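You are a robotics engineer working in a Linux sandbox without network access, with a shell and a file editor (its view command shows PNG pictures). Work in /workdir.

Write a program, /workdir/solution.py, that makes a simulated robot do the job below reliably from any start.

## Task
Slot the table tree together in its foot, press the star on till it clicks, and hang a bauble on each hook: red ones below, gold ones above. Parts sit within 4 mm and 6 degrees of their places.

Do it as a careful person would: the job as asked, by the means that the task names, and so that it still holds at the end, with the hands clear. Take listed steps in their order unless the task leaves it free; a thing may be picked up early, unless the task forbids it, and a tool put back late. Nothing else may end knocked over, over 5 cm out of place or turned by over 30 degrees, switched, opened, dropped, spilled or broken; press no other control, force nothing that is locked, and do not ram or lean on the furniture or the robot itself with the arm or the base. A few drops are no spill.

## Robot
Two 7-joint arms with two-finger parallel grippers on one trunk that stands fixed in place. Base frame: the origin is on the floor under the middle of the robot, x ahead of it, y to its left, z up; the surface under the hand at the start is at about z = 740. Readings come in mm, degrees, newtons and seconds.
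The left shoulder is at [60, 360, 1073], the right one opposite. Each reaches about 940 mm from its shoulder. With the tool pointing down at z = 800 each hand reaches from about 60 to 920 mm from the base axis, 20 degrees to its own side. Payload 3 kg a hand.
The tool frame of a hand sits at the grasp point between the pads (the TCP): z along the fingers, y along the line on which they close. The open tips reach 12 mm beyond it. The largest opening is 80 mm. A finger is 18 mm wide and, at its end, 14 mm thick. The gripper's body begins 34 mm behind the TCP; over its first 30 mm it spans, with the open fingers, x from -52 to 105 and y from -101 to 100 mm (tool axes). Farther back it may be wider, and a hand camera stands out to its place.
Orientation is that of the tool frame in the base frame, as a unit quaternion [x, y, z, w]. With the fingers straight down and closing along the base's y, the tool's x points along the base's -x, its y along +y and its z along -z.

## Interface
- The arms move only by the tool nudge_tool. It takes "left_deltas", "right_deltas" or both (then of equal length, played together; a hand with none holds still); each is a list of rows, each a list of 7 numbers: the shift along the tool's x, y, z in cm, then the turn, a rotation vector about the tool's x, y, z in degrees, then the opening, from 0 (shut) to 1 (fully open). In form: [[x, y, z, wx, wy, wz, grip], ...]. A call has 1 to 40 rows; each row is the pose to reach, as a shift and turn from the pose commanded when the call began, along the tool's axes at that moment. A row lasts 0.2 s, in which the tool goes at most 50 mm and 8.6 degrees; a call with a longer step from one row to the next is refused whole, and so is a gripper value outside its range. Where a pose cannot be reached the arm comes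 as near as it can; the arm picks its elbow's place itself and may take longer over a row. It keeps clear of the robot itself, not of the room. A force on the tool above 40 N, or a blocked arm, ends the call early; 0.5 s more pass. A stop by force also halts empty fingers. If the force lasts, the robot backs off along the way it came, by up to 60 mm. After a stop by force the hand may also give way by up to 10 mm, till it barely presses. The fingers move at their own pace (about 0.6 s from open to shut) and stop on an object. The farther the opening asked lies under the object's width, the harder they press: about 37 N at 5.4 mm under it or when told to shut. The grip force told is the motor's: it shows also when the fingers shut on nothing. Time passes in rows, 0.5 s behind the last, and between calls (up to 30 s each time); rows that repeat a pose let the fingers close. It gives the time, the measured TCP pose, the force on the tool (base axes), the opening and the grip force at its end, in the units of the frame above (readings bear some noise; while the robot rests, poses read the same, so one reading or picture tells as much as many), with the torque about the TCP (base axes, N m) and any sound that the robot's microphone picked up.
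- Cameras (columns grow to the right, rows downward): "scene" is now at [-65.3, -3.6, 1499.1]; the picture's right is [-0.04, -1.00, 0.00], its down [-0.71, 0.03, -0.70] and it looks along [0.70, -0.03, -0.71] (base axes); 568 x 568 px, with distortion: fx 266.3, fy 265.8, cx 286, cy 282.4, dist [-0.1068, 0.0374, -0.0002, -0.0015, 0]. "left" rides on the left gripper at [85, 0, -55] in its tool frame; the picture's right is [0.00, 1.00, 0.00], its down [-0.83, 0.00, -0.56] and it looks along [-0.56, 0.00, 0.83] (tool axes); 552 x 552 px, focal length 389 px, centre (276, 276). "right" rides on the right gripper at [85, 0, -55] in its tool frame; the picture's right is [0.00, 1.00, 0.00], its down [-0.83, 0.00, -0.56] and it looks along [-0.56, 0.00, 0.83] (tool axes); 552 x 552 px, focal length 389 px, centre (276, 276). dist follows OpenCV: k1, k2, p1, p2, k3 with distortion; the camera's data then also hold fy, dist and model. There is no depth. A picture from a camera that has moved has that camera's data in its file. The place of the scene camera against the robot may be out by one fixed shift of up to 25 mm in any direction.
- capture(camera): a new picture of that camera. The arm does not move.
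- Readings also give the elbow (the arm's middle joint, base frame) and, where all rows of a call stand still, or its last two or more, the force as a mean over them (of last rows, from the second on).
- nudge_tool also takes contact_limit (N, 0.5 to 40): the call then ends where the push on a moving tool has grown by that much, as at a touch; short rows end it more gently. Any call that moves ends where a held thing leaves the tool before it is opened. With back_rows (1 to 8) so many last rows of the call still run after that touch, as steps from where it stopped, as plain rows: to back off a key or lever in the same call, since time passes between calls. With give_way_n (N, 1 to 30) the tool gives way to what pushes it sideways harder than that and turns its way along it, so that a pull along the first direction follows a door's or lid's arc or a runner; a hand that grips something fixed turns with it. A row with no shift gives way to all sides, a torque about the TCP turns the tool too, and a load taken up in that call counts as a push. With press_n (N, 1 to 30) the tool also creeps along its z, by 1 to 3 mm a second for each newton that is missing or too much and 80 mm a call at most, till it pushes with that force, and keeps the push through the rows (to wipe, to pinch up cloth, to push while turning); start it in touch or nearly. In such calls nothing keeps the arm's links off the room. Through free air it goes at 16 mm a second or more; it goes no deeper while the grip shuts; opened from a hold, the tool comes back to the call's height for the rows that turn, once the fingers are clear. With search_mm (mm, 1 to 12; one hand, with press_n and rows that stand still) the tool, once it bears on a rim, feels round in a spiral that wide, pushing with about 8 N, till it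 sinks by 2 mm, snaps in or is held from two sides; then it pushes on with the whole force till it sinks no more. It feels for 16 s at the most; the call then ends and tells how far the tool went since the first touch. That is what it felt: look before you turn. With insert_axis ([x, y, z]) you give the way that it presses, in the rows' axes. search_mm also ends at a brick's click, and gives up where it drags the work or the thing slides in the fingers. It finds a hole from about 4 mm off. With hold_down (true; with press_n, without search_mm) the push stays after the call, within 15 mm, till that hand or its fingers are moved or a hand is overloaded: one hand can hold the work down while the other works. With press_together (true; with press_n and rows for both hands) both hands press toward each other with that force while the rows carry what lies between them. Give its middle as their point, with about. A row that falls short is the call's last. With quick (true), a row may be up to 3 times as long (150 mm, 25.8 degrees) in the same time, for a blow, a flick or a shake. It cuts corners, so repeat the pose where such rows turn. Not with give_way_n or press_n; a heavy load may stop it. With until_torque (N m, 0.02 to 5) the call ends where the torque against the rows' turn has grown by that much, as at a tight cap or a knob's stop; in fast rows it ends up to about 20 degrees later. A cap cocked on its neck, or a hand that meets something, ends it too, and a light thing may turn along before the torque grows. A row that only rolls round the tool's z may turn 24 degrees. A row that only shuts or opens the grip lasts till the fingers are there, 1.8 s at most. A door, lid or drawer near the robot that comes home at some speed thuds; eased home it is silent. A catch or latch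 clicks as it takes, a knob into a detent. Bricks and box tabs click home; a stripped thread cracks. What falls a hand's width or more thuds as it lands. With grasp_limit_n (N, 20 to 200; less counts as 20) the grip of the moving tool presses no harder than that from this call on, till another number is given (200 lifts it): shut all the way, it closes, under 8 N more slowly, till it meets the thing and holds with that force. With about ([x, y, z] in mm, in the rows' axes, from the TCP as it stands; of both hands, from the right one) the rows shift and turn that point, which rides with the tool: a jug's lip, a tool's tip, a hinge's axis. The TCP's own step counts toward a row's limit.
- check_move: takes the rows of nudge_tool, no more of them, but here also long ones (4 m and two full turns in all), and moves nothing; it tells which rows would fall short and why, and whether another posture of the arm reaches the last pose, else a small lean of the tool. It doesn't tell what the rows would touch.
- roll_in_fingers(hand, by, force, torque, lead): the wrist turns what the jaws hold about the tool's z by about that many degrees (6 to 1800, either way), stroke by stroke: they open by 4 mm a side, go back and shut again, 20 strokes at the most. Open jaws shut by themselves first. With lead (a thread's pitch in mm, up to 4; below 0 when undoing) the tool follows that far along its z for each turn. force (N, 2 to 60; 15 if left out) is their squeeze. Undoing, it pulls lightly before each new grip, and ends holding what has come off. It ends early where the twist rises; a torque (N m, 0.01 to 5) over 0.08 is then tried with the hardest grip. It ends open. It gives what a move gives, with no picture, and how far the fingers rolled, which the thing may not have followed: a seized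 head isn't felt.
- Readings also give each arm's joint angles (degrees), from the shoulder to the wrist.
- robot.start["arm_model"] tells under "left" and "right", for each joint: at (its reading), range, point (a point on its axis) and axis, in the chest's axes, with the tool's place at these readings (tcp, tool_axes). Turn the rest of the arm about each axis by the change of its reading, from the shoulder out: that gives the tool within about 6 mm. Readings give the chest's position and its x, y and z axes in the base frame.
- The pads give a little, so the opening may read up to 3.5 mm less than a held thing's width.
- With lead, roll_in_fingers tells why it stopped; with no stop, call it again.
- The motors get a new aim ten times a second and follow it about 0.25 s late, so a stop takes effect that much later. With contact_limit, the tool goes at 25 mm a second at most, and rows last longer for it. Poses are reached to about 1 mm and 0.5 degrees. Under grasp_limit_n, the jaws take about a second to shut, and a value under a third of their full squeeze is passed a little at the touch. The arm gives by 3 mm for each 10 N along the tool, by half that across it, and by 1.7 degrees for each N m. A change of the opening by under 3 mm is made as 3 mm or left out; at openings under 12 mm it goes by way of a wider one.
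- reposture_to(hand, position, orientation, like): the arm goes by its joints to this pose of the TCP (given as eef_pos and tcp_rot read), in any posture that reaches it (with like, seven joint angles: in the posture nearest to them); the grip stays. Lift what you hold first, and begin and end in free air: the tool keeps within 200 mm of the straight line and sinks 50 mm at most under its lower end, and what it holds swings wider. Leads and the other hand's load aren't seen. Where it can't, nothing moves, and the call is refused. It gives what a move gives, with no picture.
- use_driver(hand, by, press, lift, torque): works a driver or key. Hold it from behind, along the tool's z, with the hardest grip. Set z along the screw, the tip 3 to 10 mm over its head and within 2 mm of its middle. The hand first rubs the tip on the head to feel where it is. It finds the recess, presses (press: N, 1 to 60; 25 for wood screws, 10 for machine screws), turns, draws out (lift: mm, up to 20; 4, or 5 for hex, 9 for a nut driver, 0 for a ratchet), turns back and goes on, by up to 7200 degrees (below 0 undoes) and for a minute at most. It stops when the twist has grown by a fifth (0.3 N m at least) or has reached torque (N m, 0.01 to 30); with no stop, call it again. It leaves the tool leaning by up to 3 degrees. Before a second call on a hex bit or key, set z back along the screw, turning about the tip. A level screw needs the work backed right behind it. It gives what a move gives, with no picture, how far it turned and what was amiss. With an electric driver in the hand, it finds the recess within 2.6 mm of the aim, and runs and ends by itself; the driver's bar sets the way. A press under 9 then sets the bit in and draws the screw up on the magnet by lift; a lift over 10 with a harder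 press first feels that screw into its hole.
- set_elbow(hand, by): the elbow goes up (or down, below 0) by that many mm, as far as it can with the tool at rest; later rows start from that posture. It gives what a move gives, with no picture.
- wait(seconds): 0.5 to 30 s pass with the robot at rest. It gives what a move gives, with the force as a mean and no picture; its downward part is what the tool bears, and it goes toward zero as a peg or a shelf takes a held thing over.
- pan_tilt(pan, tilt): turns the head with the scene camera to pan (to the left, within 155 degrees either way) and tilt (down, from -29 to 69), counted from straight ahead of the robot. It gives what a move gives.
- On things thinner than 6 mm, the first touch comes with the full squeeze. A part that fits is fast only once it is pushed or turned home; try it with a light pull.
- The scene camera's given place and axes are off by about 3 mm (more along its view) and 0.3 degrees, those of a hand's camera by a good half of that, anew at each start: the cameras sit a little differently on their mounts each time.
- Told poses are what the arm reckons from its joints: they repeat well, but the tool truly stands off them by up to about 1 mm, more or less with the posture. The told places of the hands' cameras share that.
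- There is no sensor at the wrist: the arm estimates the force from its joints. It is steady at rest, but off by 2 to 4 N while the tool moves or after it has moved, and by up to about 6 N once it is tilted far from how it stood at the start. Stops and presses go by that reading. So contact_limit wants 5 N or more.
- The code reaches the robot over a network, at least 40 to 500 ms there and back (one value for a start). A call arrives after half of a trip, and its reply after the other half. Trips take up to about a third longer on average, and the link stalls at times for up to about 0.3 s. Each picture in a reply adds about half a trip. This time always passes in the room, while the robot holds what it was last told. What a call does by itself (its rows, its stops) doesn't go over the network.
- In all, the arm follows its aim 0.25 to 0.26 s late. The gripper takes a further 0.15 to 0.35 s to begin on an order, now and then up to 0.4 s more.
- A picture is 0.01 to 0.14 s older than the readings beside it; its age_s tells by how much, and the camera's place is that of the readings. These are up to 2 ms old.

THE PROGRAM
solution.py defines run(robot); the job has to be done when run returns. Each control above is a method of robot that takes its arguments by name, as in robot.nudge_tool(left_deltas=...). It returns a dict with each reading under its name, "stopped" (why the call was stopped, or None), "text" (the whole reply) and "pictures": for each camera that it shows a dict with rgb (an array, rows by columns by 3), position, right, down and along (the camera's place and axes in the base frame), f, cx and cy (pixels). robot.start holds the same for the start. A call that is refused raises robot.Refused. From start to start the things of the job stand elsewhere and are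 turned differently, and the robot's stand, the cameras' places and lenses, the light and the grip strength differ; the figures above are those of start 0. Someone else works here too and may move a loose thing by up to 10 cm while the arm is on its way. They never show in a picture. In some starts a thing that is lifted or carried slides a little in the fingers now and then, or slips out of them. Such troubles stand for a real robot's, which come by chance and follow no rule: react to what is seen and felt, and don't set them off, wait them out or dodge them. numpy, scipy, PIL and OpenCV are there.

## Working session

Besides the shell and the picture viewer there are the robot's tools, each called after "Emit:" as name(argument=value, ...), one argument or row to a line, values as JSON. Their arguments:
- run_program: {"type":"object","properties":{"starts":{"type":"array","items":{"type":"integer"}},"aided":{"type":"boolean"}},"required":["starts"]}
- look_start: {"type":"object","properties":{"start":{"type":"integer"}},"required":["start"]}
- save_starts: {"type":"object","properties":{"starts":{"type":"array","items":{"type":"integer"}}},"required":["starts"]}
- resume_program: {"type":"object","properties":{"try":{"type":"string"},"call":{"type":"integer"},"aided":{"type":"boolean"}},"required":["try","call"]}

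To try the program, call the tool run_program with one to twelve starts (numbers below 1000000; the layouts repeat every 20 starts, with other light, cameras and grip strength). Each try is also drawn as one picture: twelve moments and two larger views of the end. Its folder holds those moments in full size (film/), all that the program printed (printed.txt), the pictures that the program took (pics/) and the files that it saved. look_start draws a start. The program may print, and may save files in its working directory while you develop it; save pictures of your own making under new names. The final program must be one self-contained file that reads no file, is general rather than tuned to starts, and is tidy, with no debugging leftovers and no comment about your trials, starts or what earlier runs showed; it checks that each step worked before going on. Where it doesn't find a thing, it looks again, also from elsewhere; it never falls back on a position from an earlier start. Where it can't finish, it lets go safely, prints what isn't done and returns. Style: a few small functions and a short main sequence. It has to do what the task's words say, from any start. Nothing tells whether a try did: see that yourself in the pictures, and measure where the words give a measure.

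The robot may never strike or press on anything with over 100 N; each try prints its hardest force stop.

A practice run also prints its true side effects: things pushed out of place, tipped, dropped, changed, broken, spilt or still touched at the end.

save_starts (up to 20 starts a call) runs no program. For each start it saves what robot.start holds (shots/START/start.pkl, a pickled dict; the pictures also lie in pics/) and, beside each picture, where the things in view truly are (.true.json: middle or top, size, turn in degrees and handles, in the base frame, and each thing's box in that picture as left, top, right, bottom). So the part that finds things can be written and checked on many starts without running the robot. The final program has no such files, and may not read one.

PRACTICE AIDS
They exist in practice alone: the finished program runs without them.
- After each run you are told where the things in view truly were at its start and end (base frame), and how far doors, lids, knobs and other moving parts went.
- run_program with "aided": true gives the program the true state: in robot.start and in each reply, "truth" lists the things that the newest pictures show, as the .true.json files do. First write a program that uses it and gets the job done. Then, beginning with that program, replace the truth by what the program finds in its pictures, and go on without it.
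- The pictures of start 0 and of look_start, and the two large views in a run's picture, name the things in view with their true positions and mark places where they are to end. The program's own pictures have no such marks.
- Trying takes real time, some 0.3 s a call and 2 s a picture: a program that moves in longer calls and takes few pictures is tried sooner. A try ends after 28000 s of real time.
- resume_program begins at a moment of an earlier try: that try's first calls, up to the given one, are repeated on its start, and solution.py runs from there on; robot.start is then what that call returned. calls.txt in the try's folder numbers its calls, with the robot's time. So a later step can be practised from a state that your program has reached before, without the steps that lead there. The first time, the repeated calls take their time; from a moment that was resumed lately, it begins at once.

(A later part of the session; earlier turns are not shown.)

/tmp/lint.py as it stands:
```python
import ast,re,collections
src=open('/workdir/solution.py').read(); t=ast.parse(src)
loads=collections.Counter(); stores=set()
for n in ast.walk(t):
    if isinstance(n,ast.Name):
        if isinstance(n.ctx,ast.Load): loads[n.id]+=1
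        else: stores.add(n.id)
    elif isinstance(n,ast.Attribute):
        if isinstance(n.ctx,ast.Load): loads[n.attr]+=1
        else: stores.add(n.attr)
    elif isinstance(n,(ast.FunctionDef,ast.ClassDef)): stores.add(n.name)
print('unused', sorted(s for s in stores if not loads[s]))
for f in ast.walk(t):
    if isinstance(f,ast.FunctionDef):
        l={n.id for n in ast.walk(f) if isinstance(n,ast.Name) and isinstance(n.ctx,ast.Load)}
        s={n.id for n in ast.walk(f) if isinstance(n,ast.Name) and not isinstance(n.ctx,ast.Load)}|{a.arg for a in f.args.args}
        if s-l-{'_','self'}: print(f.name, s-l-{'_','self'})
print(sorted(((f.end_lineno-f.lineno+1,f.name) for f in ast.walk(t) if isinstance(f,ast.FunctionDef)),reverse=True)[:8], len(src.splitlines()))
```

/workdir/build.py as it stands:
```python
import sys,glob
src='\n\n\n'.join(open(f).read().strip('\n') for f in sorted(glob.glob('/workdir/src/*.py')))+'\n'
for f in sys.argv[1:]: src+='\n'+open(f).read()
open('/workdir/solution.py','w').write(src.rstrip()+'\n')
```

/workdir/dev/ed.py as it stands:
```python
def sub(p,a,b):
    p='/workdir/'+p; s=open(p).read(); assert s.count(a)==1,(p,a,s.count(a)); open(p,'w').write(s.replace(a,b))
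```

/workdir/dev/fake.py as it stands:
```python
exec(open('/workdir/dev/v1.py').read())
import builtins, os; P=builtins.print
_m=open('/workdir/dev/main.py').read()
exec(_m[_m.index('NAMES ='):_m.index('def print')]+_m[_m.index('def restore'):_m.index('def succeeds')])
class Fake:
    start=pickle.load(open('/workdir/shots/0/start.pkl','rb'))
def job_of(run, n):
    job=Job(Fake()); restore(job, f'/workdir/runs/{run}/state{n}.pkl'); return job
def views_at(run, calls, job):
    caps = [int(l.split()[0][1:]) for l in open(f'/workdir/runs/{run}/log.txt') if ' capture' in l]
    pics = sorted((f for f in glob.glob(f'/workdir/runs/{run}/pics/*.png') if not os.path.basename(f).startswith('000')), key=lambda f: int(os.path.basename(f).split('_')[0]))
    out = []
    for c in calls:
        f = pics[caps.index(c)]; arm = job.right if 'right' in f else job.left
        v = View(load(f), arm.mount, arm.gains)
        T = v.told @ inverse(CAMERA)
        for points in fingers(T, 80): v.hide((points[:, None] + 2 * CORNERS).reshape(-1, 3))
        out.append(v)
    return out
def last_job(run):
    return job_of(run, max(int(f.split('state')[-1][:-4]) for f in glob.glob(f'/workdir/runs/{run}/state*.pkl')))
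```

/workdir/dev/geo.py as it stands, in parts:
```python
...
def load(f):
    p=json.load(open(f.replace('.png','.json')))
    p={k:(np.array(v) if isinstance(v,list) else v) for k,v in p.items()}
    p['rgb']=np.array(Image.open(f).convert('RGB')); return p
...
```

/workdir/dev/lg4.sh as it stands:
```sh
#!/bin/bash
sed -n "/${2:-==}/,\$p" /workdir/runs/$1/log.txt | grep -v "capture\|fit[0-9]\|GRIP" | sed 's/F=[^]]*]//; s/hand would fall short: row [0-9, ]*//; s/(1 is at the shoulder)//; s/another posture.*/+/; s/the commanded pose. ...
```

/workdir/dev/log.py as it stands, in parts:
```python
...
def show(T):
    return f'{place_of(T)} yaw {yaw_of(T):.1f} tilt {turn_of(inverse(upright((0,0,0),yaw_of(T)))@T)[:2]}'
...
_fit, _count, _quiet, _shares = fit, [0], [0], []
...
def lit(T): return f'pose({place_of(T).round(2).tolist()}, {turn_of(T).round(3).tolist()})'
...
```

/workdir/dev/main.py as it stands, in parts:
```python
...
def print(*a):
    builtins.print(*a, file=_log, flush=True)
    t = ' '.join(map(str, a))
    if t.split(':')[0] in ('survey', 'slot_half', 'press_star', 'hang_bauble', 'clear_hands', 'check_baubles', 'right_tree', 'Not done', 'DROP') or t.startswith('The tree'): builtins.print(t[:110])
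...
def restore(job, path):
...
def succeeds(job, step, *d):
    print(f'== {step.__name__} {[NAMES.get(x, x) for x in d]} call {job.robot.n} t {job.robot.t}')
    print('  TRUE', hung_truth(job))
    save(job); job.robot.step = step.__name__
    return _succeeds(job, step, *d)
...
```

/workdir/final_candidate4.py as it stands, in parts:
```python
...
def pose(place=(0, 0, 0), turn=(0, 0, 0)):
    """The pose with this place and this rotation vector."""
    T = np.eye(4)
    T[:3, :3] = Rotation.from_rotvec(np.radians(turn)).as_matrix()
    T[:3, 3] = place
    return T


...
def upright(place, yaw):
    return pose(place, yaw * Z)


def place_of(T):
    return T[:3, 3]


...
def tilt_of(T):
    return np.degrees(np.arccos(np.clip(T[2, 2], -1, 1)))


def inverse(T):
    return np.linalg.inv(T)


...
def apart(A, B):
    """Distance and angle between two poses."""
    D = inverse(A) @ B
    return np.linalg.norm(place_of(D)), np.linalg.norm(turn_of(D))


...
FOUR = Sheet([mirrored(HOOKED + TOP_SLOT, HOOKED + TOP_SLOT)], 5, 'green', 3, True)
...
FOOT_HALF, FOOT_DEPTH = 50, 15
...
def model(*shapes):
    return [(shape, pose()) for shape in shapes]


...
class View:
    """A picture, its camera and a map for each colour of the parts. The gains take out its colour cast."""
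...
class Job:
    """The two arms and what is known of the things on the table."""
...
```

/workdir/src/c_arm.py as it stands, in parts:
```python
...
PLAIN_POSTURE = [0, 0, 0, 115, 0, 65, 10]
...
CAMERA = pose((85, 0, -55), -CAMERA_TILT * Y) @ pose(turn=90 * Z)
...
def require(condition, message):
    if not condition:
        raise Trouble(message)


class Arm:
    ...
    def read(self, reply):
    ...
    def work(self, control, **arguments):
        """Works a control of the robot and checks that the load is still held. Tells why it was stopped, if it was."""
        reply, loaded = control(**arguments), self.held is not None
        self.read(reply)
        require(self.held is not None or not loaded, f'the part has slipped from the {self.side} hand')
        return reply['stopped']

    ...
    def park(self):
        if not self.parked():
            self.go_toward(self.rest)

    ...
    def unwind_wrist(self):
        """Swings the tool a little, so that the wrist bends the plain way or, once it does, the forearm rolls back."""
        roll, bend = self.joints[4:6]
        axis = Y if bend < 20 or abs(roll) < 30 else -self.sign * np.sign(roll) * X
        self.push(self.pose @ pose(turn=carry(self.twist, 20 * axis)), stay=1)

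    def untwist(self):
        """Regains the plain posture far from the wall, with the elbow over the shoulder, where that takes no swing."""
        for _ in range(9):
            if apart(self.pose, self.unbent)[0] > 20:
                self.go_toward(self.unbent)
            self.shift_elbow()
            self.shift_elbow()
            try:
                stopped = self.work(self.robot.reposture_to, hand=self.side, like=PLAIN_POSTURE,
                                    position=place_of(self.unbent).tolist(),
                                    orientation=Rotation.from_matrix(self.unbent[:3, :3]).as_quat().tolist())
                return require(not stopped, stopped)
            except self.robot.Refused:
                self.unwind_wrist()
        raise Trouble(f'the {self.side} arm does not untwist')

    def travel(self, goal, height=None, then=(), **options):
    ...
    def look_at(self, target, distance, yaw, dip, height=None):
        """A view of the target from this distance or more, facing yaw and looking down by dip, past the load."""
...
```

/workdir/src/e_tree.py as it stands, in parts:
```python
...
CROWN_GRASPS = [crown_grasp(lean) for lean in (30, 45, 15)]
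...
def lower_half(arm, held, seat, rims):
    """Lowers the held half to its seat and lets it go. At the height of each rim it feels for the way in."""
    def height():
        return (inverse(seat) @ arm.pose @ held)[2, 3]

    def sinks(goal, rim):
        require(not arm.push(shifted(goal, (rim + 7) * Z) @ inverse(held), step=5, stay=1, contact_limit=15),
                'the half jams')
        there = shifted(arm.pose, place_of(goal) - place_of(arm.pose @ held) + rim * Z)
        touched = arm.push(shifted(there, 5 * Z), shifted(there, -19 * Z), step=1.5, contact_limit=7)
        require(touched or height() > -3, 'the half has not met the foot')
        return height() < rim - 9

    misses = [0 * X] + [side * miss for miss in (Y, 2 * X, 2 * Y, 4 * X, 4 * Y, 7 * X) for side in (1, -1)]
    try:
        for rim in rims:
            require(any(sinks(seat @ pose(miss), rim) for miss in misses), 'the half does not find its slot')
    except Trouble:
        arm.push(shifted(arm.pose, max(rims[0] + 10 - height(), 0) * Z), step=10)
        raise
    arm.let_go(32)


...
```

Emit:
resume_program(
  try="122_start4035",
  call=600,
)

```text
start 4035: the program ran to its end; ended at 1005 s after 4 calls; force stops 0; side effects: tree bauble3 is still touched; picture: runs/123_start4035/film.png
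truly, at the start (base frame, mm): tree foot middle [741.0, 5.0, 750.0], turned -133.0 degrees; four-hook tree half middle [865.0, 196.0, 844.0], turned -105.0 degrees; two-hook tree half middle [793.0, 238.0, 850.0], turned -105.0 degrees; hanging bauble middle [565.0, -89.0, 776.0], turned -172.0 degrees; hanging bauble middle [514.0, -157.0, 776.0], turned -172.0 degrees; hanging bauble middle [506.0, -98.0, 776.0], turned -172.0 degrees; hanging bauble middle [574.0, -148.0, 776.0], turned -172.0 degrees; hanging bauble middle [446.0, -107.0, 776.0], turned -172.0 degrees; hanging bauble middle [455.0, -166.0, 776.0], turned -172.0 degrees; tree star middle [523.0, -217.0, 785.0], turned 98.0 degrees; bauble board middle [514.0, -157.0, 751.0], turned -172.0 degrees; tree board middle [831.0, 222.0, 748.0], turned -105.0 degrees
truly, at the end (base frame, mm): tree foot middle [740.0, 9.0, 750.0], turned -141.0 degrees; four-hook tree half middle [740.0, 9.0, 846.0], turned -141.0 degrees; two-hook tree half middle [734.0, 17.0, 852.0], turned 128.0 degrees; hanging bauble middle [683.0, -39.0, 795.0], turned -142.0 degrees; hanging bauble middle [694.0, 68.0, 795.0], turned 128.0 degrees; hanging bauble middle [480.0, -25.0, 1076.0], turned -79.0 degrees; hanging bauble middle [702.0, 57.0, 855.0], turned 128.0 degrees; hanging bauble middle [799.0, 56.0, 795.0], turned 39.0 degrees; hanging bauble middle [788.0, 47.0, 855.0], turned 39.0 degrees; tree star middle [740.0, 9.0, 975.0], turned 69.0 degrees; bauble board middle [515.0, -155.0, 751.0], turned -171.0 degrees
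left pose([369.3, 429.0, 1049.7], [0.0, 170.016, 0.171]) [126.8, 59.8, -142.1, 163.6, 41.0, 65.9, -45.3]
pose([489.0, -19.4, 1080.4], [-77.969, 149.861, 39.419]) [-107.4, 5.4, 140.2, 125.8, 28.1, 52.4, -38.5]
it found no way there; nothing moved
pose([489.0, -19.4, 1080.4], [-77.969, 149.861, 39.419]) [-107.4, 5.4, 140.2, 125.8, 28.1, 52.4, -38.5]
ok [-106.0, 0.5, 144.4, 117.6, -0.4, 62.7, 18.6]
pose([490.3, -19.5, 1079.3], [-31.292, 177.143, 0.0]) [-105.9, 0.3, 144.3, 117.6, -0.2, 62.6, 18.5]
ok [-105.7, 0.5, 144.1, 117.7, -0.3, 62.6, 18.6]
```

```bash
cd /workdir && python - <<'E'
exec(open('/workdir/dev/ed.py').read())
sub('src/c_arm.py','''            try:
                stopped = self.work(self.robot.reposture_to, hand=self.side, like=PLAIN_POSTURE,
                                    position=place_of(self.unbent).tolist(),
                                    orientation=Rotation.from_matrix(self.unbent[:3, :3]).as_quat().tolist())
                return require(not stopped, stopped)
            except self.robot.Refused:
                self.unwind_wrist()
''','''            if self.reposture(PLAIN_POSTURE) or self.reposture([*self.joints[:3], *PLAIN_POSTURE[3:]]):
                return
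            self.unwind_wrist()
''')
sub('src/c_arm.py','''    def untwist(self):
''','''    def reposture(self, like):
        """Goes by the joints to the unbent pose, in a posture like this one. Tells whether there was a way."""
        turn = Rotation.from_matrix(self.unbent[:3, :3])
        try:
            stopped = self.work(self.robot.reposture_to, hand=self.side, like=like,
                                position=place_of(self.unbent).tolist(), orientation=turn.as_quat().tolist())
        except self.robot.Refused:
            return False
        require(not stopped, stopped)
        return True

    def untwist(self):
''')
E
cat > /tmp/res.py <<'E'
def _run(robot):
    job = Job(robot); arm = job.right; arm.opening = 0
    try: arm.untwist()
    except Trouble as e: builtins.print(e)
    builtins.print(lit(arm.pose), arm.joints, arm.width)
E
python build.py dev/log.py dev/main.py /tmp/res.py
```

```text
(no output)
```

Emit:
resume_program(
  try="116_start4035",
  call=576,
)

```text
start 4035: the program ran to its end; ended at 993 s after 23 calls; force stops 0; side effects: tree bauble3 is still touched; picture: runs/124_start4035/film.png
truly, at the start (base frame, mm): tree foot middle [741.0, 5.0, 750.0], turned -133.0 degrees; four-hook tree half middle [865.0, 196.0, 844.0], turned -105.0 degrees; two-hook tree half middle [793.0, 238.0, 850.0], turned -105.0 degrees; hanging bauble middle [565.0, -89.0, 776.0], turned -172.0 degrees; hanging bauble middle [514.0, -157.0, 776.0], turned -172.0 degrees; hanging bauble middle [506.0, -98.0, 776.0], turned -172.0 degrees; hanging bauble middle [574.0, -148.0, 776.0], turned -172.0 degrees; hanging bauble middle [446.0, -107.0, 776.0], turned -172.0 degrees; hanging bauble middle [455.0, -166.0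, 776.0], turned -172.0 degrees; tree star middle [523.0, -217.0, 785.0], turned 98.0 degrees; bauble board middle [514.0, -157.0, 751.0], turned -172.0 degrees; tree board middle [831.0, 222.0, 748.0], turned -105.0 degrees
truly, at the end (base frame, mm): tree foot middle [740.0, 9.0, 750.0], turned -141.0 degrees; four-hook tree half middle [740.0, 9.0, 846.0], turned -141.0 degrees; two-hook tree half middle [734.0, 17.0, 852.0], turned 128.0 degrees; hanging bauble middle [683.0, -39.0, 795.0], turned -142.0 degrees; hanging bauble middle [694.0, 68.0, 795.0], turned 128.0 degrees; hanging bauble middle [480.0, -25.0, 1076.0], turned -79.0 degrees; hanging bauble middle [702.0, 57.0, 855.0], turned 128.0 degrees; hanging bauble middle [799.0, 56.0, 795.0], turned 39.0 degrees; hanging bauble middle [788.0, 47.0, 855.0], turned 39.0 degrees; tree star middle [740.0, 9.0, 975.0], turned 69.0 degrees; bauble board middle [515.0, -155.0, 751.0], turned -171.0 degrees
pose([490.1, -20.3, 1080.2], [-31.672, 177.075, -0.18]) [-109.5, 0.4, 147.9, 117.6, -0.4, 62.7, 18.3] 24.4
```

```bash
cd /workdir && sed 's/F=[^]]*]//' runs/124_start4035/log.txt | grep -v elbow | cut -c1-140 | tail -12
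```

```text
  #1 check right hand would fall short: row 4, 5, 6, 7, 8, 9 (row 4: joint 5, 6 at its end (1 is at the shoulder); short by 9.0 mm and 0.0 d
  #2 GRIP right w=24.4 t=969.3 p=[446.6, -104.8, 981.8]
  #2 t=969.3 r 9  p=[446.6, -104.8, 981.8]  w=24.4 q=[13, 8, 27, 121, 164, -33, -152] 
  #5 t=974.4 r 4  p=[447.4, -105.1, 981.1]  w=24.4 q=[-102, 6, 139, 137, 160, -8, -150] 
  #6 check right hand would fall short: row 4, 5, 6, 7, 8, 9 (row 4: joint 5, 6 at its end (1 is at the shoulder); short by 6.0 mm and 2.0 d
  #7 t=976.8 r 6  p=[490.1, -20.0, 1080.9]  w=24.4 q=[-30, 11, 80, 114, 145, -28, -134] 
  #10 t=981.0 r 4  p=[489.8, -20.0, 1080.8]  w=24.4 q=[-76, 14, 120, 128, 146, -3, -138] 
  #13 t=985.8 r 4  p=[489.7, -19.9, 1080.1]  w=24.4 q=[-94, 16, 131, 140, 127, 26, -123] 
  #16 reposture right 993.0 [-109.5, 0.4, 147.9, 117.6, -0.4, 62.7, 18.3] None
```

```bash
cd /workdir && python - <<'E'
exec(open('/workdir/dev/ed.py').read())
sub('src/c_arm.py','''        for _ in range(9):
            if apart(self.pose, self.unbent)''','''        for _ in range(7):
            if apart(self.pose, self.unbent)''')
E
cp -r src src_bak16 && python build.py && awk 'length>120' solution.py; python /tmp/lint.py; cp solution.py final_candidate5.py; diff final_candidate4.py final_candidate5.py | grep -c '^[<>]'
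```

```text
unused ['_', '__init__', 'run']
[(33, 'trace'), (33, 'fit'), (29, 'guess_poses'), (27, 'press_star'), (27, 'move_tree'), (26, 'spot_sheets'), (25, 'hand_over'), (24, 'take_bauble')] 1926
49
```

Emit:
run_program(
  starts=[5000,5001,5002,5003,5004,5005,5006,5007,5008,5009],
)

```text
start 5000: the program ran to its end; ended at 993 s after 578 calls; force stops 0; side effects: none; picture: runs/125_start5000/film.png
truly, at the start (base frame, mm): tree foot middle [730.0, -47.0, 750.0], turned -164.0 degrees; four-hook tree half middle [837.0, 201.0, 844.0], turned -131.0 degrees; two-hook tree half middle [791.0, 270.0, 850.0], turned -131.0 degrees; hanging bauble middle [489.0, -111.0, 776.0], turned -122.0 degrees; hanging bauble middle [508.0, -194.0, 776.0], turned -122.0 degrees; hanging bauble middle [457.0, -162.0, 776.0], turned -122.0 degrees; hanging bauble middle [540.0, -143.0, 776.0], turned -122.0 degrees; hanging bauble middle [426.0, -213.0, 776.0], turned -122.0 degrees; hanging bauble middle [477.0, -245.0, 776.0], turned -122.0 degrees; tree star middle [559.0, -226.0, 785.0], turned 148.0 degrees; bauble board middle [508.0, -194.0, 751.0], turned -122.0 degrees; tree board middle [818.0, 240.0, 748.0], turned -131.0 degrees
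truly, at the end (base frame, mm): tree foot middle [716.0, -33.0, 750.0], turned -164.0 degrees; four-hook tree half middle [716.0, -33.0, 846.0], turned -163.0 degrees; two-hook tree half middle [713.0, -22.0, 852.0], turned 106.0 degrees; hanging bauble middle [644.0, -55.0, 795.0], turned -162.0 degrees; hanging bauble middle [695.0, 40.0, 795.0], turned 106.0 degrees; hanging bauble middle [699.0, 26.0, 855.0], turned 106.0 degrees; hanging bauble middle [656.0, -51.0, 855.0], turned -161.0 degrees; hanging bauble middle [788.0, -11.0, 795.0], turned 17.0 degrees; hanging bauble middle [775.0, -15.0, 855.0], turned 17.0 degrees; tree star middle [716.0, -32.0, 975.0], turned 73.0 degrees; bauble board middle [508.0, -194.0, 751.0], turned -122.0 degrees
slot_half: the part has slipped from the left hand
The tree is done.

start 5001: the program ran to its end; ended at 935 s after 525 calls; force stops 0; side effects: none; picture: runs/125_start5001/film.png
truly, at the start (base frame, mm): tree foot middle [702.0, 13.0, 750.0], turned -148.0 degrees; four-hook tree half middle [923.0, 104.0, 844.0], turned -153.0 degrees; two-hook tree half middle [905.0, 185.0, 850.0], turned -153.0 degrees; hanging bauble middle [460.0, -58.0, 776.0], turned -99.0 degrees; hanging bauble middle [510.0, -126.0, 776.0], turned -99.0 degrees; hanging bauble middle [451.0, -117.0, 776.0], turned -99.0 degrees; hanging bauble middle [520.0, -67.0, 776.0], turned -99.0 degrees; hanging bauble middle [442.0, -176.0, 776.0], turned -99.0 degrees; hanging bauble middle [501.0, -185.0, 776.0], turned -99.0 degrees; tree star middle [570.0, -135.0, 785.0], turned 171.0 degrees; bauble board middle [510.0, -126.0, 751.0], turned -99.0 degrees
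truly, at the end (base frame, mm): tree foot middle [706.0, 10.0, 750.0], turned -144.0 degrees; four-hook tree half middle [706.0, 10.0, 846.0], turned -143.0 degrees; two-hook tree half middle [700.0, 19.0, 852.0], turned 125.0 degrees; hanging bauble middle [663.0, 71.0, 795.0], turned 125.0 degrees; hanging bauble middle [646.0, -35.0, 795.0], turned -143.0 degrees; hanging bauble middle [754.0, 46.0, 855.0], turned 37.0 degrees; hanging bauble middle [658.0, -26.0, 855.0], turned -142.0 degrees; hanging bauble middle [766.0, 55.0, 795.0], turned 37.0 degrees; hanging bauble middle [671.0, 59.0, 855.0], turned 125.0 degrees; tree star middle [706.0, 10.0, 975.0], turned 84.0 degrees; bauble board middle [511.0, -126.0, 751.0], turned -99.0 degrees
The tree is done.

start 5002: the program ran to its end; ended at 893 s after 503 calls; force stops 0; side effects: none; picture: runs/125_start5002/film.png
truly, at the start (base frame, mm): tree foot middle [706.0, 0.0, 750.0], turned -141.0 degrees; four-hook tree half middle [789.0, 175.0, 844.0], turned -149.0 degrees; two-hook tree half middle [766.0, 254.0, 850.0], turned -149.0 degrees; hanging bauble middle [485.0, -49.0, 776.0], turned -129.0 degrees; hanging bauble middle [493.0, -134.0, 776.0], turned -129.0 degrees; hanging bauble middle [447.0, -96.0, 776.0], turned -129.0 degrees; hanging bauble middle [531.0, -88.0, 776.0], turned -129.0 degrees; hanging bauble middle [408.0, -142.0, 776.0], turned -129.0 degrees; hanging bauble middle [455.0, -180.0, 776.0], turned -129.0 degrees; tree star middle [539.0, -172.0, 785.0], turned 141.0 degrees; bauble board middle [493.0, -134.0, 751.0], turned -129.0 degrees; tree board middle [782.0, 217.0, 748.0], turned -149.0 degrees
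truly, at the end (base frame, mm): tree foot middle [713.0, -1.0, 750.0], turned -141.0 degrees; four-hook tree half middle [713.0, -1.0, 846.0], turned -141.0 degrees; two-hook tree half middle [707.0, 7.0, 852.0], turned 128.0 degrees; hanging bauble middle [655.0, -49.0, 795.0], turned -140.0 degrees; hanging bauble middle [668.0, 57.0, 795.0], turned 128.0 degrees; hanging bauble middle [676.0, 46.0, 855.0], turned 128.0 degrees; hanging bauble middle [666.0, -40.0, 855.0], turned -141.0 degrees; hanging bauble middle [771.0, 46.0, 795.0], turned 39.0 degrees; hanging bauble middle [762.0, 38.0, 855.0], turned 39.0 degrees; tree star middle [713.0, -1.0, 975.0], turned 78.0 degrees; bauble board middle [493.0, -134.0, 751.0], turned -130.0 degrees
The tree is done.

start 5003: the program ran to its end; ended at 856 s after 534 calls; force stops 0; side effects: none; picture: runs/125_start5003/film.png
truly, at the start (base frame, mm): tree foot middle [754.0, 6.0, 750.0], turned -130.0 degrees; four-hook tree half middle [846.0, 214.0, 844.0], turned -116.0 degrees; two-hook tree half middle [784.0, 268.0, 850.0], turned -116.0 degrees; hanging bauble middle [422.0, -43.0, 776.0], turned -119.0 degrees; hanging bauble middle [445.0, -125.0, 776.0], turned -119.0 degrees; hanging bauble middle [393.0, -95.0, 776.0], turned -119.0 degrees; hanging bauble middle [474.0, -73.0, 776.0], turned -119.0 degrees; hanging bauble middle [363.0, -148.0, 776.0], turned -119.0 degrees; hanging bauble middle [415.0, -177.0, 776.0], turned -119.0 degrees; tree star middle [497.0, -155.0, 785.0], turned 151.0 degrees; bauble board middle [445.0, -125.0, 751.0], turned -119.0 degrees; tree board middle [818.0, 246.0, 748.0], turned -116.0 degrees
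truly, at the end (base frame, mm): tree foot middle [749.0, -2.0, 750.0], turned -148.0 degrees; four-hook tree half middle [748.0, -2.0, 846.0], turned -148.0 degrees; two-hook tree half middle [743.0, 7.0, 852.0], turned 122.0 degrees; hanging bauble middle [683.0, -44.0, 795.0], turned -148.0 degrees; hanging bauble middle [708.0, 62.0, 795.0], turned 122.0 degrees; hanging bauble middle [715.0, 52.0, 855.0], turned 121.0 degrees; hanging bauble middle [696.0, -35.0, 855.0], turned -148.0 degrees; hanging bauble middle [814.0, 40.0, 795.0], turned 32.0 degrees; hanging bauble middle [803.0, 32.0, 855.0], turned 32.0 degrees; tree star middle [748.0, -2.0, 975.0], turned 61.0 degrees; bauble board middle [445.0, -125.0, 751.0], turned -119.0 degrees
The tree is done.

start 5004: the program ran to its end; ended at 1502 s after 830 calls; force stops 0; side effects: none; picture: runs/125_start5004/film.png
truly, at the start (base frame, mm): tree foot middle [722.0, 8.0, 750.0], turned -146.0 degrees; four-hook tree half middle [858.0, 118.0, 844.0], turned -167.0 degrees; two-hook tree half middle [861.0, 201.0, 850.0], turned -167.0 degrees; hanging bauble middle [605.0, -95.0, 776.0], turned -154.0 degrees; hanging bauble middle [577.0, -175.0, 776.0], turned -154.0 degrees; hanging bauble middle [551.0, -121.0, 776.0], turned -154.0 degrees; hanging bauble middle [631.0, -149.0, 776.0], turned -154.0 degrees; hanging bauble middle [497.0, -147.0, 776.0], turned -154.0 degrees; hanging bauble middle [523.0, -201.0, 776.0], turned -154.0 degrees; tree star middle [604.0, -229.0, 785.0], turned 116.0 degrees; bauble board middle [577.0, -175.0, 751.0], turned -154.0 degrees; tree board middle [865.0, 161.0, 748.0], turned -167.0 degrees
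truly, at the end (base frame, mm): tree foot middle [721.0, 12.0, 750.0], turned -146.0 degrees; four-hook tree half middle [720.0, 11.0, 846.0], turned -145.0 degrees; two-hook tree half middle [715.0, 20.0, 852.0], turned 124.0 degrees; hanging bauble middle [659.0, -32.0, 795.0], turned -145.0 degrees; hanging bauble middle [679.0, 74.0, 795.0], turned 124.0 degrees; hanging bauble middle [686.0, 63.0, 855.0], turned 124.0 degrees; hanging bauble middle [671.0, -23.0, 855.0], turned -145.0 degrees; hanging bauble middle [782.0, 55.0, 795.0], turned 35.0 degrees; hanging bauble middle [772.0, 48.0, 855.0], turned 35.0 degrees; tree star middle [720.0, 11.0, 975.0], turned 79.0 degrees; bauble board middle [577.0, -175.0, 751.0], turned -154.0 degrees
slot_half: the half does not find its slot
slot_half: the half does not find its slot
slot_half: the half does not find its slot
slot_half: the half does not find its slot
slot_half: the half does not find its slot
slot_half: the half does not find its slot
The tree is done.

start 5005: the program ran to its end; ended at 945 s after 520 calls; force stops 0; side effects: none; picture: runs/125_start5005/film.png
truly, at the start (base frame, mm): tree foot middle [700.0, 18.0, 750.0], turned -148.0 degrees; four-hook tree half middle [871.0, 138.0, 844.0], turned -164.0 degrees; two-hook tree half middle [869.0, 220.0, 850.0], turned -164.0 degrees; hanging bauble middle [501.0, -26.0, 776.0], turned -150.0 degrees; hanging bauble middle [479.0, -108.0, 776.0], turned -150.0 degrees; hanging bauble middle [449.0, -56.0, 776.0], turned -150.0 degrees; hanging bauble middle [531.0, -79.0, 776.0], turned -150.0 degrees; hanging bauble middle [397.0, -86.0, 776.0], turned -150.0 degrees; hanging bauble middle [426.0,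 -138.0, 776.0], turned -150.0 degrees; tree star middle [508.0, -160.0, 785.0], turned 120.0 degrees; bauble board middle [479.0, -108.0, 751.0], turned -150.0 degrees
truly, at the end (base frame, mm): tree foot middle [700.0, 13.0, 750.0], turned -142.0 degrees; four-hook tree half middle [700.0, 13.0, 846.0], turned -141.0 degrees; two-hook tree half middle [694.0, 21.0, 852.0], turned 128.0 degrees; hanging bauble middle [641.0, -35.0, 795.0], turned -142.0 degrees; hanging bauble middle [654.0, 72.0, 795.0], turned 128.0 degrees; hanging bauble middle [662.0, 62.0, 855.0], turned 128.0 degrees; hanging bauble middle [652.0, -26.0, 855.0], turned -141.0 degrees; hanging bauble middle [760.0, 61.0, 795.0], turned 39.0 degrees; hanging bauble middle [748.0, 51.0, 855.0], turned 39.0 degrees; tree star middle [700.0, 13.0, 975.0], turned 86.0 degrees; bauble board middle [479.0, -108.0, 751.0], turned -150.0 degrees
The tree is done.

start 5006: the program ran to its end; ended at 720 s after 507 calls; force stops 0; side effects: none; picture: runs/125_start5006/film.png
truly, at the start (base frame, mm): tree foot middle [709.0, -24.0, 750.0], turned -155.0 degrees; four-hook tree half middle [836.0, 122.0, 844.0], turned -165.0 degrees; two-hook tree half middle [835.0, 205.0, 850.0], turned -165.0 degrees; hanging bauble middle [515.0, -55.0, 776.0], turned -120.0 degrees; hanging bauble middle [538.0, -136.0, 776.0], turned -120.0 degrees; hanging bauble middle [486.0, -107.0, 776.0], turned -120.0 degrees; hanging bauble middle [567.0, -84.0, 776.0], turned -120.0 degrees; hanging bauble middle [456.0, -159.0, 776.0], turned -120.0 degrees; hanging bauble middle [508.0, -189.0, 776.0], turned -120.0 degrees; tree star middle [590.0, -166.0, 785.0], turned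 150.0 degrees; bauble board middle [538.0, -136.0, 751.0], turned -120.0 degrees; tree board middle [840.0, 165.0, 748.0], turned -165.0 degrees
truly, at the end (base frame, mm): tree foot middle [704.0, -25.0, 750.0], turned -153.0 degrees; four-hook tree half middle [704.0, -25.0, 846.0], turned -152.0 degrees; two-hook tree half middle [699.0, -15.0, 852.0], turned 116.0 degrees; hanging bauble middle [637.0, -60.0, 795.0], turned -152.0 degrees; hanging bauble middle [670.0, 43.0, 795.0], turned 116.0 degrees; hanging bauble middle [676.0, 31.0, 855.0], turned 116.0 degrees; hanging bauble middle [650.0, -53.0, 855.0], turned -152.0 degrees; hanging bauble middle [771.0, 11.0, 795.0], turned 28.0 degrees; hanging bauble middle [759.0, 5.0, 855.0], turned 28.0 degrees; tree star middle [704.0, -25.0, 975.0], turned 79.0 degrees; bauble board middle [537.0, -136.0, 751.0], turned -120.0 degrees
The tree is done.

start 5007: the program ran to its end; ended at 737 s after 522 calls; force stops 0; side effects: none; picture: runs/125_start5007/film.png
truly, at the start (base frame, mm): tree foot middle [677.0, 4.0, 750.0], turned -114.0 degrees; four-hook tree half middle [930.0, 73.0, 844.0], turned -146.0 degrees; two-hook tree half middle [904.0, 152.0, 850.0], turned -146.0 degrees; hanging bauble middle [525.0, -77.0, 776.0], turned -118.0 degrees; hanging bauble middle [549.0, -158.0, 776.0], turned -118.0 degrees; hanging bauble middle [496.0, -130.0, 776.0], turned -118.0 degrees; hanging bauble middle [577.0, -105.0, 776.0], turned -118.0 degrees; hanging bauble middle [468.0, -182.0, 776.0], turned -118.0 degrees; hanging bauble middle [521.0, -211.0, 776.0], turned -118.0 degrees; tree star middle [602.0, -187.0, 785.0], turned 152.0 degrees; bauble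 board middle [549.0, -158.0, 751.0], turned -118.0 degrees
truly, at the end (base frame, mm): tree foot middle [674.0, 7.0, 750.0], turned -130.0 degrees; four-hook tree half middle [674.0, 6.0, 846.0], turned -130.0 degrees; two-hook tree half middle [666.0, 13.0, 852.0], turned 140.0 degrees; hanging bauble middle [627.0, -51.0, 795.0], turned -130.0 degrees; hanging bauble middle [617.0, 55.0, 795.0], turned 140.0 degrees; hanging bauble middle [627.0, 46.0, 855.0], turned 140.0 degrees; hanging bauble middle [636.0, -41.0, 855.0], turned -126.0 degrees; hanging bauble middle [723.0, 65.0, 795.0], turned 51.0 degrees; hanging bauble middle [713.0, 54.0, 855.0], turned 50.0 degrees; tree star middle [675.0, 6.0, 975.0], turned 64.0 degrees; bauble board middle [549.0, -158.0, 751.0], turned -118.0 degrees
The tree is done.

start 5008: the program ran to its end; ended at 806 s after 510 calls; force stops 0; side effects: none; picture: runs/125_start5008/film.png
truly, at the start (base frame, mm): tree foot middle [713.0, -28.0, 750.0], turned -129.0 degrees; four-hook tree half middle [886.0, 95.0, 844.0], turned -146.0 degrees; two-hook tree half middle [859.0, 173.0, 850.0], turned -146.0 degrees; hanging bauble middle [422.0, -13.0, 776.0], turned -133.0 degrees; hanging bauble middle [426.0, -98.0, 776.0], turned -133.0 degrees; hanging bauble middle [382.0, -57.0, 776.0], turned -133.0 degrees; hanging bauble middle [466.0, -54.0, 776.0], turned -133.0 degrees; hanging bauble middle [341.0, -101.0, 776.0], turned -133.0 degrees; hanging bauble middle [385.0, -142.0, 776.0], turned -133.0 degrees; tree star middle [470.0, -138.0, 785.0], turned 137.0 degrees; bauble board middle [426.0, -98.0, 751.0], turned -133.0 degrees
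truly, at the end (base frame, mm): tree foot middle [714.0, -27.0, 750.0], turned -143.0 degrees; four-hook tree half middle [714.0, -27.0, 846.0], turned -142.0 degrees; two-hook tree half middle [708.0, -18.0, 852.0], turned 127.0 degrees; hanging bauble middle [657.0, -72.0, 795.0], turned -142.0 degrees; hanging bauble middle [670.0, 33.0, 795.0], turned 127.0 degrees; hanging bauble middle [678.0, 22.0, 855.0], turned 127.0 degrees; hanging bauble middle [667.0, -64.0, 855.0], turned -141.0 degrees; hanging bauble middle [773.0, 20.0, 795.0], turned 39.0 degrees; hanging bauble middle [764.0, 12.0, 855.0], turned 39.0 degrees; tree star middle [715.0, -27.0, 975.0], turned 62.0 degrees; bauble board middle [425.0, -97.0, 751.0], turned -133.0 degrees
The tree is done.

start 5009: the program ran to its end; ended at 802 s after 550 calls; force stops 0; side effects: none; picture: runs/125_start5009/film.png
truly, at the start (base frame, mm): tree foot middle [733.0, 24.0, 750.0], turned -152.0 degrees; four-hook tree half middle [926.0, 101.0, 844.0], turned -127.0 degrees; two-hook tree half middle [875.0, 166.0, 850.0], turned -127.0 degrees; hanging bauble middle [506.0, -48.0, 776.0], turned -141.0 degrees; hanging bauble middle [497.0, -133.0, 776.0], turned -141.0 degrees; hanging bauble middle [459.0, -86.0, 776.0], turned -141.0 degrees; hanging bauble middle [544.0, -95.0, 776.0], turned -141.0 degrees; hanging bauble middle [412.0, -123.0, 776.0], turned -141.0 degrees; hanging bauble middle [450.0, -170.0, 776.0], turned -141.0 degrees; tree star middle [534.0, -180.0, 785.0], turned 129.0 degrees; tree board middle [904.0, 138.0, 748.0], turned -127.0 degrees; bauble board middle [497.0, -133.0, 751.0], turned -141.0 degrees
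truly, at the end (base frame, mm): tree foot middle [732.0, 24.0, 750.0], turned -160.0 degrees; four-hook tree half middle [732.0, 24.0, 846.0], turned -159.0 degrees; two-hook tree half middle [728.0, 34.0, 852.0], turned 110.0 degrees; hanging bauble middle [662.0, -3.0, 795.0], turned -159.0 degrees; hanging bauble middle [707.0, 95.0, 795.0], turned 110.0 degrees; hanging bauble middle [712.0, 81.0, 855.0], turned 110.0 degrees; hanging bauble middle [675.0, 2.0, 855.0], turned -160.0 degrees; hanging bauble middle [803.0, 50.0, 795.0], turned 21.0 degrees; hanging bauble middle [792.0, 46.0, 855.0], turned 21.0 degrees; tree star middle [732.0, 24.0, 975.0], turned 71.0 degrees; bauble board middle [497.0, -133.0, 751.0], turned -141.0 degrees
The tree is done.
```

```bash
cd /workdir && grep -n "wait" runs/125_start5004/calls.txt | cut -d: -f2 | tr '\n' ';'; echo; ls runs/125_start5004/pics/*.png | head -60 | xargs -n1 basename | tr '\n' ' '; python build.py dev/log.py dev/main.py
```

```text
133 255.9 s wait;180 355.1 s wait;227 455.6 s wait;274 556.2 s wait;326 664.6 s wait;373 765.2 s wait;
000_left.png 000_right.png 000_scene.png 006_scene.png 009_right.png 013_right.png 017_right.png 020_right.png 024_right.png 027_right.png 031_right.png 038_left.png 041_left.png 045_left.png 048_left.png 052_left.png 055_left.png 059_left.png 064_left.png 076_right.png 089_right.png 108_left.png 123_right.png 126_left.png 178_right.png 181_left.png 230_right.png 233_left.png 281_right.png 284_left.png 332_right.png 335_left.png 387_right.png 390_left.png 436_right.png 440_left.png 464_left.png 467_left.png 477_left.png 480_left.png 483_left.png 487_left.png 498_right.png 501_left.png 515_left.png 518_left.png 528_right.png 531_right.png 534_right.png 537_right.png 540_right.png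 549_right.png 553_left.png 555_right.png 556_left.png 566_right.png 569_right.png 572_right.png 575_right.png 579_right.png 
```

View /workdir/runs/125_start5004/film.png

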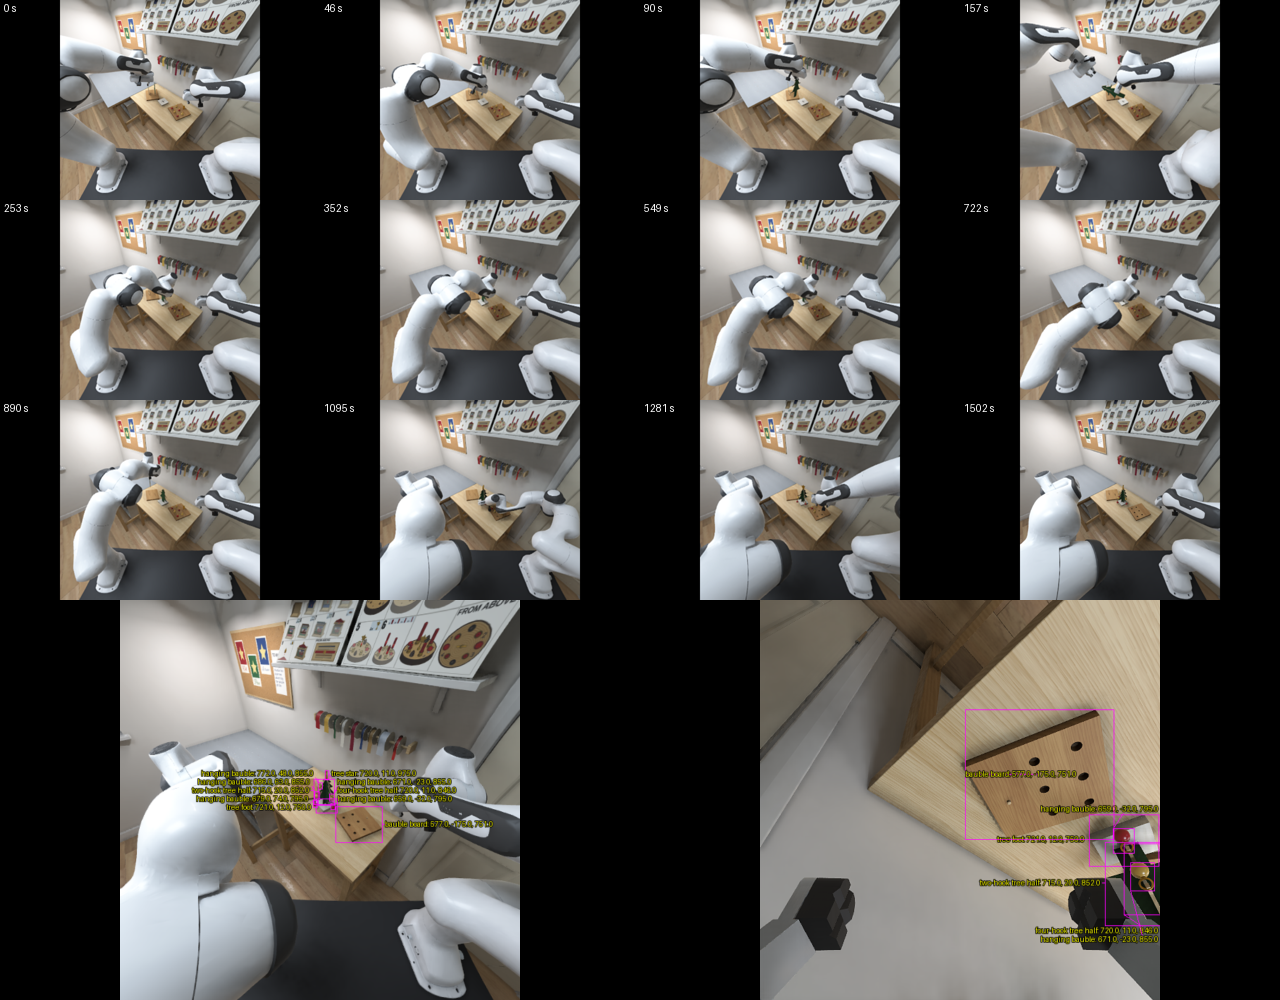

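```bash
cd /workdir && sed -n 1,20p src/e_tree.py; cat > /tmp/res.py <<'E'
def _run(robot):
    job = Job(robot); succeeds(job, survey); succeeds(job, clear_hands)
E
python build.py dev/log.py dev/main.py /tmp/res.py;  sed -n '100,134p' runs/125_start5004/calls.txt | awk '{printf "%s:%s:%s ",$1,$2,substr($4,1,3)}'
```

```text
# ---------------------------------------------------------------- slotting the halves together

def crown_grasp(lean, back=0):
    """Grasp on the faces of a half's crown, beside its middle, where the other half leaves room for the fingers."""
    return tool((17 + lean / 13, 0, 181 - lean / 5), 180, lean) @ pose(-back * Z)


CROWN_GRASPS = [crown_grasp(lean) for lean in (30, 45, 15)]
PINCH_SPOTS = [(19, 175), (30, 135), (42, 80), (13, 14), (48, 130), (62, 71)]
BARS = [(pose(48 * Z), 44)] + [(pose((side * x, 0, z), 90 * Y), 7)
                               for x, z in ((69, 69.5), (54, 129.5)) for side in (1, -1)]
MEETING_PLACE, STEP_BACK = (500, 100, 1090), pose(-130 * Z)
DRAG_GRASPS = [(tool((0, -6.5, 52), 90, 50), 80, 44), (crown_grasp(45, 6), 32, 5), (crown_grasp(30, 4), 32, 5)]
RACK_OUTLINE = np.array([(x, y, 0) for x in np.linspace(-105, 105, 11) for y in np.linspace(-85, 85, 9)]
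                        + [(-16, -170, 0)])


def crown_slack(arm, half_pose):
    return max(arm.slack(half_pose @ grasp) for grasp in CROWN_GRASPS)

100:186.4:cap 101:186.8:che 102:190.0:nud 103:191.5:cap 104:191.9:che 105:198.7:nud 106:200.6:nud 107:203.5:nud 108:204.9:nud 109:207.7:nud 110:209.1:nud 111:211.8:nud 112:213.2:nud 113:215.8:nud 114:217.1:nud 115:219.8:nud 116:221.2:nud 117:223.8:nud 118:225.1:nud 119:227.8:nud 120:229.2:nud 121:231.9:nud 122:233.5:nud 123:236.2:nud 124:237.5:nud 125:240.3:nud 126:241.8:nud 127:244.5:nud 128:246.0:nud 129:248.7:nud 130:250.4:nud 131:253.1:nud 132:254.1:nud 133:255.9:wai 134:256.1:che 
```

Emit:
run_program(
  starts=[5004],
  aided=true,
)

```text
start 5004: the program ran to its end; ended at 61 s after 42 calls; force stops 0; side effects: none; picture: runs/126_start5004/film.png
truly, at the start (base frame, mm): tree foot middle [722.0, 8.0, 750.0], turned -146.0 degrees; four-hook tree half middle [858.0, 118.0, 844.0], turned -167.0 degrees; two-hook tree half middle [861.0, 201.0, 850.0], turned -167.0 degrees; hanging bauble middle [605.0, -95.0, 776.0], turned -154.0 degrees; hanging bauble middle [577.0, -175.0, 776.0], turned -154.0 degrees; hanging bauble middle [551.0, -121.0, 776.0], turned -154.0 degrees; hanging bauble middle [631.0, -149.0, 776.0], turned -154.0 degrees; hanging bauble middle [497.0, -147.0, 776.0], turned -154.0 degrees; hanging bauble middle [523.0, -201.0, 776.0], turned -154.0 degrees; tree star middle [604.0, -229.0, 785.0], turned 116.0 degrees; bauble board middle [577.0, -175.0, 751.0], turned -154.0 degrees; tree board middle [865.0, 161.0, 748.0], turned -167.0 degrees
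truly, at the end (base frame, mm): tree foot middle [722.0, 8.0, 750.0], turned -146.0 degrees; four-hook tree half middle [858.0, 118.0, 844.0], turned -167.0 degrees; two-hook tree half middle [861.0, 201.0, 850.0], turned -167.0 degrees; hanging bauble middle [605.0, -95.0, 776.0], turned -154.0 degrees; hanging bauble middle [577.0, -175.0, 776.0], turned -154.0 degrees; hanging bauble middle [551.0, -121.0, 776.0], turned -154.0 degrees; hanging bauble middle [631.0, -149.0, 776.0], turned -154.0 degrees; hanging bauble middle [497.0, -147.0, 776.0], turned -154.0 degrees; hanging bauble middle [523.0, -201.0, 776.0], turned -154.0 degrees; tree star middle [604.0, -229.0, 785.0], turned 116.0 degrees; bauble board middle [577.0, -175.0, 751.0], turned -154.0 degrees
```

```bash
cd /workdir && cat > /tmp/h6.py <<'E'
exec(open('/workdir/dev/fake.py').read())
job=last_job('126_start5004'); P(show(job.foot))
d='/workdir/runs/125_start5004/pics/'
for a,b in ((123,126),(178,181),(230,233),(281,284),(332,335),(387,390),(436,440)):
    v=View(load(f'{d}{a}_right.png'),job.right.mount,job.right.gains)
    H=View(load(f'{d}{b}_left.png')).told@inverse(CAMERA)
    best=max((_fit([v],model(FOUR),H@pose((x,0,z),t*Y)@inverse(g),(4,3,4,1,4,1),10) for g in CROWN_GRASPS for x in (-6,6) for z in (0,8) for t in (-6,6)),key=lambda r:r[1])
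    G=inverse(best[0])@H
    P(a,round(best[1],2),'grasp at',place_of(G),'lean',round(180-tilt_of(G),1),'y axis',(G[:3,1]*57).round(1))
P([place_of(g) for g in CROWN_GRASPS])
E
python /tmp/h6.py
cat > /tmp/res.py <<'E'
def _run(robot):
    job = Job(robot); restore(job, '/workdir/runs/126_start5004/state40.pkl')
    L = job.left; L.opening = 0
    builtins.print(lit(L.pose), L.width); builtins.print(robot.wait(seconds=0.5).get('truth'), robot.capture(camera='scene')['truth'][:2])
E
ls runs/126_start5004/state*; python build.py dev/log.py dev/main.py /tmp/res.py
```

```text
[722.6   8.2 747.9] yaw -146.4 tilt [0. 0.]
123 0.95 grasp at [ 19.8  -1.  173.7] lean 30.1 y axis [  0.  -57.   -0.1]
178 0.95 grasp at [ 20.5  -1.2 174.3] lean 30.2 y axis [  0.1 -57.   -0.1]
230 0.94 grasp at [ 20.   -1.7 173.9] lean 30.3 y axis [  0.1 -57.   -0.2]
281 0.94 grasp at [ 20.2  -2.  174.5] lean 30.6 y axis [  0.1 -57.   -0.1]
332 0.95 grasp at [ 20.7  -1.2 174.1] lean 30.8 y axis [  0.  -57.   -0.1]
387 0.95 grasp at [ 20.7  -1.1 174.3] lean 31.6 y axis [  0.2 -57.    0.2]
436 0.96 grasp at [ 20.9  -1.2 174.7] lean 31.7 y axis [  0.2 -57.    0.1]
[array([ 19.3,   0. , 175. ]), array([ 20.5,   0. , 172. ]), array([ 18.2,   0. , 178. ])]
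runs/126_start5004/state0.pkl
runs/126_start5004/state40.pkl
```

```bash
cd /workdir && cat > /tmp/res.py <<'E'
def _run(robot):
    job = Job(robot); restore(job, '/workdir/runs/126_start5004/state40.pkl')
    L = job.left; L.opening = 0; P = builtins.print
    P(lit(L.pose), L.width, L.joints, show(L.pose @ inverse(CROWN_GRASPS[0])), robot.start['left_force'])
    v = job.right.look_at(place_of(job.foot) + 15 * Z, 200, 35, 25)
    P([(t['name'], t['centre'], t['yaw'], t['tilt']) for t in robot.last_truth if t['name'][:6] in ('four-h', 'tree f')])
    v = job.right.look_at(place_of(job.foot) + 15 * Z, 200, 75, 25)
E
python build.py dev/log.py dev/main.py /tmp/res.py
```

```text
(no output)
```

Emit:
resume_program(
  try="125_start5004",
  call=107,
  aided=true,
)

```text
start 5004: the program crashed; ended at 240 s after 50 calls; force stops 0; side effects: tree lower is still touched; picture: runs/127_start5004/film.png
truly, at the start (base frame, mm): tree foot middle [722.0, 8.0, 750.0], turned -146.0 degrees; four-hook tree half middle [858.0, 118.0, 844.0], turned -167.0 degrees; two-hook tree half middle [861.0, 201.0, 850.0], turned -167.0 degrees; hanging bauble middle [605.0, -95.0, 776.0], turned -154.0 degrees; hanging bauble middle [577.0, -175.0, 776.0], turned -154.0 degrees; hanging bauble middle [551.0, -121.0, 776.0], turned -154.0 degrees; hanging bauble middle [631.0, -149.0, 776.0], turned -154.0 degrees; hanging bauble middle [497.0, -147.0, 776.0], turned -154.0 degrees; hanging bauble middle [523.0, -201.0, 776.0], turned -154.0 degrees; tree star middle [604.0, -229.0, 785.0], turned 116.0 degrees; bauble board middle [577.0, -175.0, 751.0], turned -154.0 degrees; tree board middle [865.0, 161.0, 748.0], turned -167.0 degrees
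truly, at the end (base frame, mm): tree foot middle [722.0, 8.0, 750.0], turned -146.0 degrees; four-hook tree half middle [726.0, 8.0, 861.0], turned -146.0 degrees; two-hook tree half middle [861.0, 201.0, 850.0], turned -167.0 degrees; hanging bauble middle [605.0, -95.0, 776.0], turned -154.0 degrees; hanging bauble middle [577.0, -175.0, 776.0], turned -154.0 degrees; hanging bauble middle [551.0, -121.0, 776.0], turned -154.0 degrees; hanging bauble middle [631.0, -149.0, 776.0], turned -154.0 degrees; hanging bauble middle [497.0, -147.0, 776.0], turned -154.0 degrees; hanging bauble middle [523.0, -201.0, 776.0], turned -154.0 degrees; tree star middle [604.0, -229.0, 785.0], turned 116.0 degrees; bauble board middle [577.0, -175.0, 751.0], turned -154.0 degrees; tree board middle [864.0, 161.0, 748.0], turned -167.0 degrees
pose([707.7, -3.8, 936.5], [-43.848, 144.185, 11.859]) 5.0 [36.6, 38.0, -3.4, 87.5, -35.5, 48.3, 90.6] [724.1   7.3 761.6] yaw -146.2 tilt [-0.   0.2] [0.9, 0.1, -0.9]
Traceback (most recent call last):
  File "solution.py", line 2046, in run
    _run(robot)
    ~~~~^^^^^^^
  File "solution.py", line 2052, in _run
    v = job.right.look_at(place_of(job.foot) + 15 * Z, 200, 35, 25)
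  File "solution.py", line 796, in look_at
    self.travel(next((T for T in goals if relief.room(T, 80) > 15), aloft), height, leeway=40)
    ~~~~~~~~~~~^^^^^^^^^^^^^^^^^^^^^^^^^^^^^^^^^^^^^^^^^^^^^^^^^^^^^^^^^^^^^^^^^^^^^^^^^^^^^^^
  File "solution.py", line 776, in travel
    self.untwist()
    ~~~~~~~~~~~~^^
  File "solution.py", line 771, in untwist
    raise Trouble(f'the {self.side} arm does not untwist')
<run_path>.Trouble: the right arm does not untwist
```

```bash
cd /workdir && python - <<'E'
exec(open('/workdir/dev/ed.py').read())
sub('src/e_tree.py','''    misses = [0 * X] + [side * miss for miss in (Y, 2 * X, 2 * Y, 4 * X, 4 * Y, 7 * X) for side in (1, -1)]
''','''    misses = sorted(itertools.product((0, 2, -2, 4, -4, 7, -7), (0, 1, -1, 2, -2, 4, -4), [0]),
                    key=lambda miss: np.hypot(miss[0], 1.5 * miss[1]))
''')
E
cat > /tmp/res.py <<'E'
def _run(robot):
    job = Job(robot); restore(job, '/workdir/runs/126_start5004/state40.pkl')
    L = job.left; L.opening = 0; L.held, L.load = inverse(CROWN_GRASPS[0]), model(FOUR)
    lower_half(L, L.held, upright((724.1, 7.3, 747), -146.2), [FOOT_DEPTH])
    L.park()
E
python build.py dev/log.py dev/main.py /tmp/res.py
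```

```text
(no output)
```

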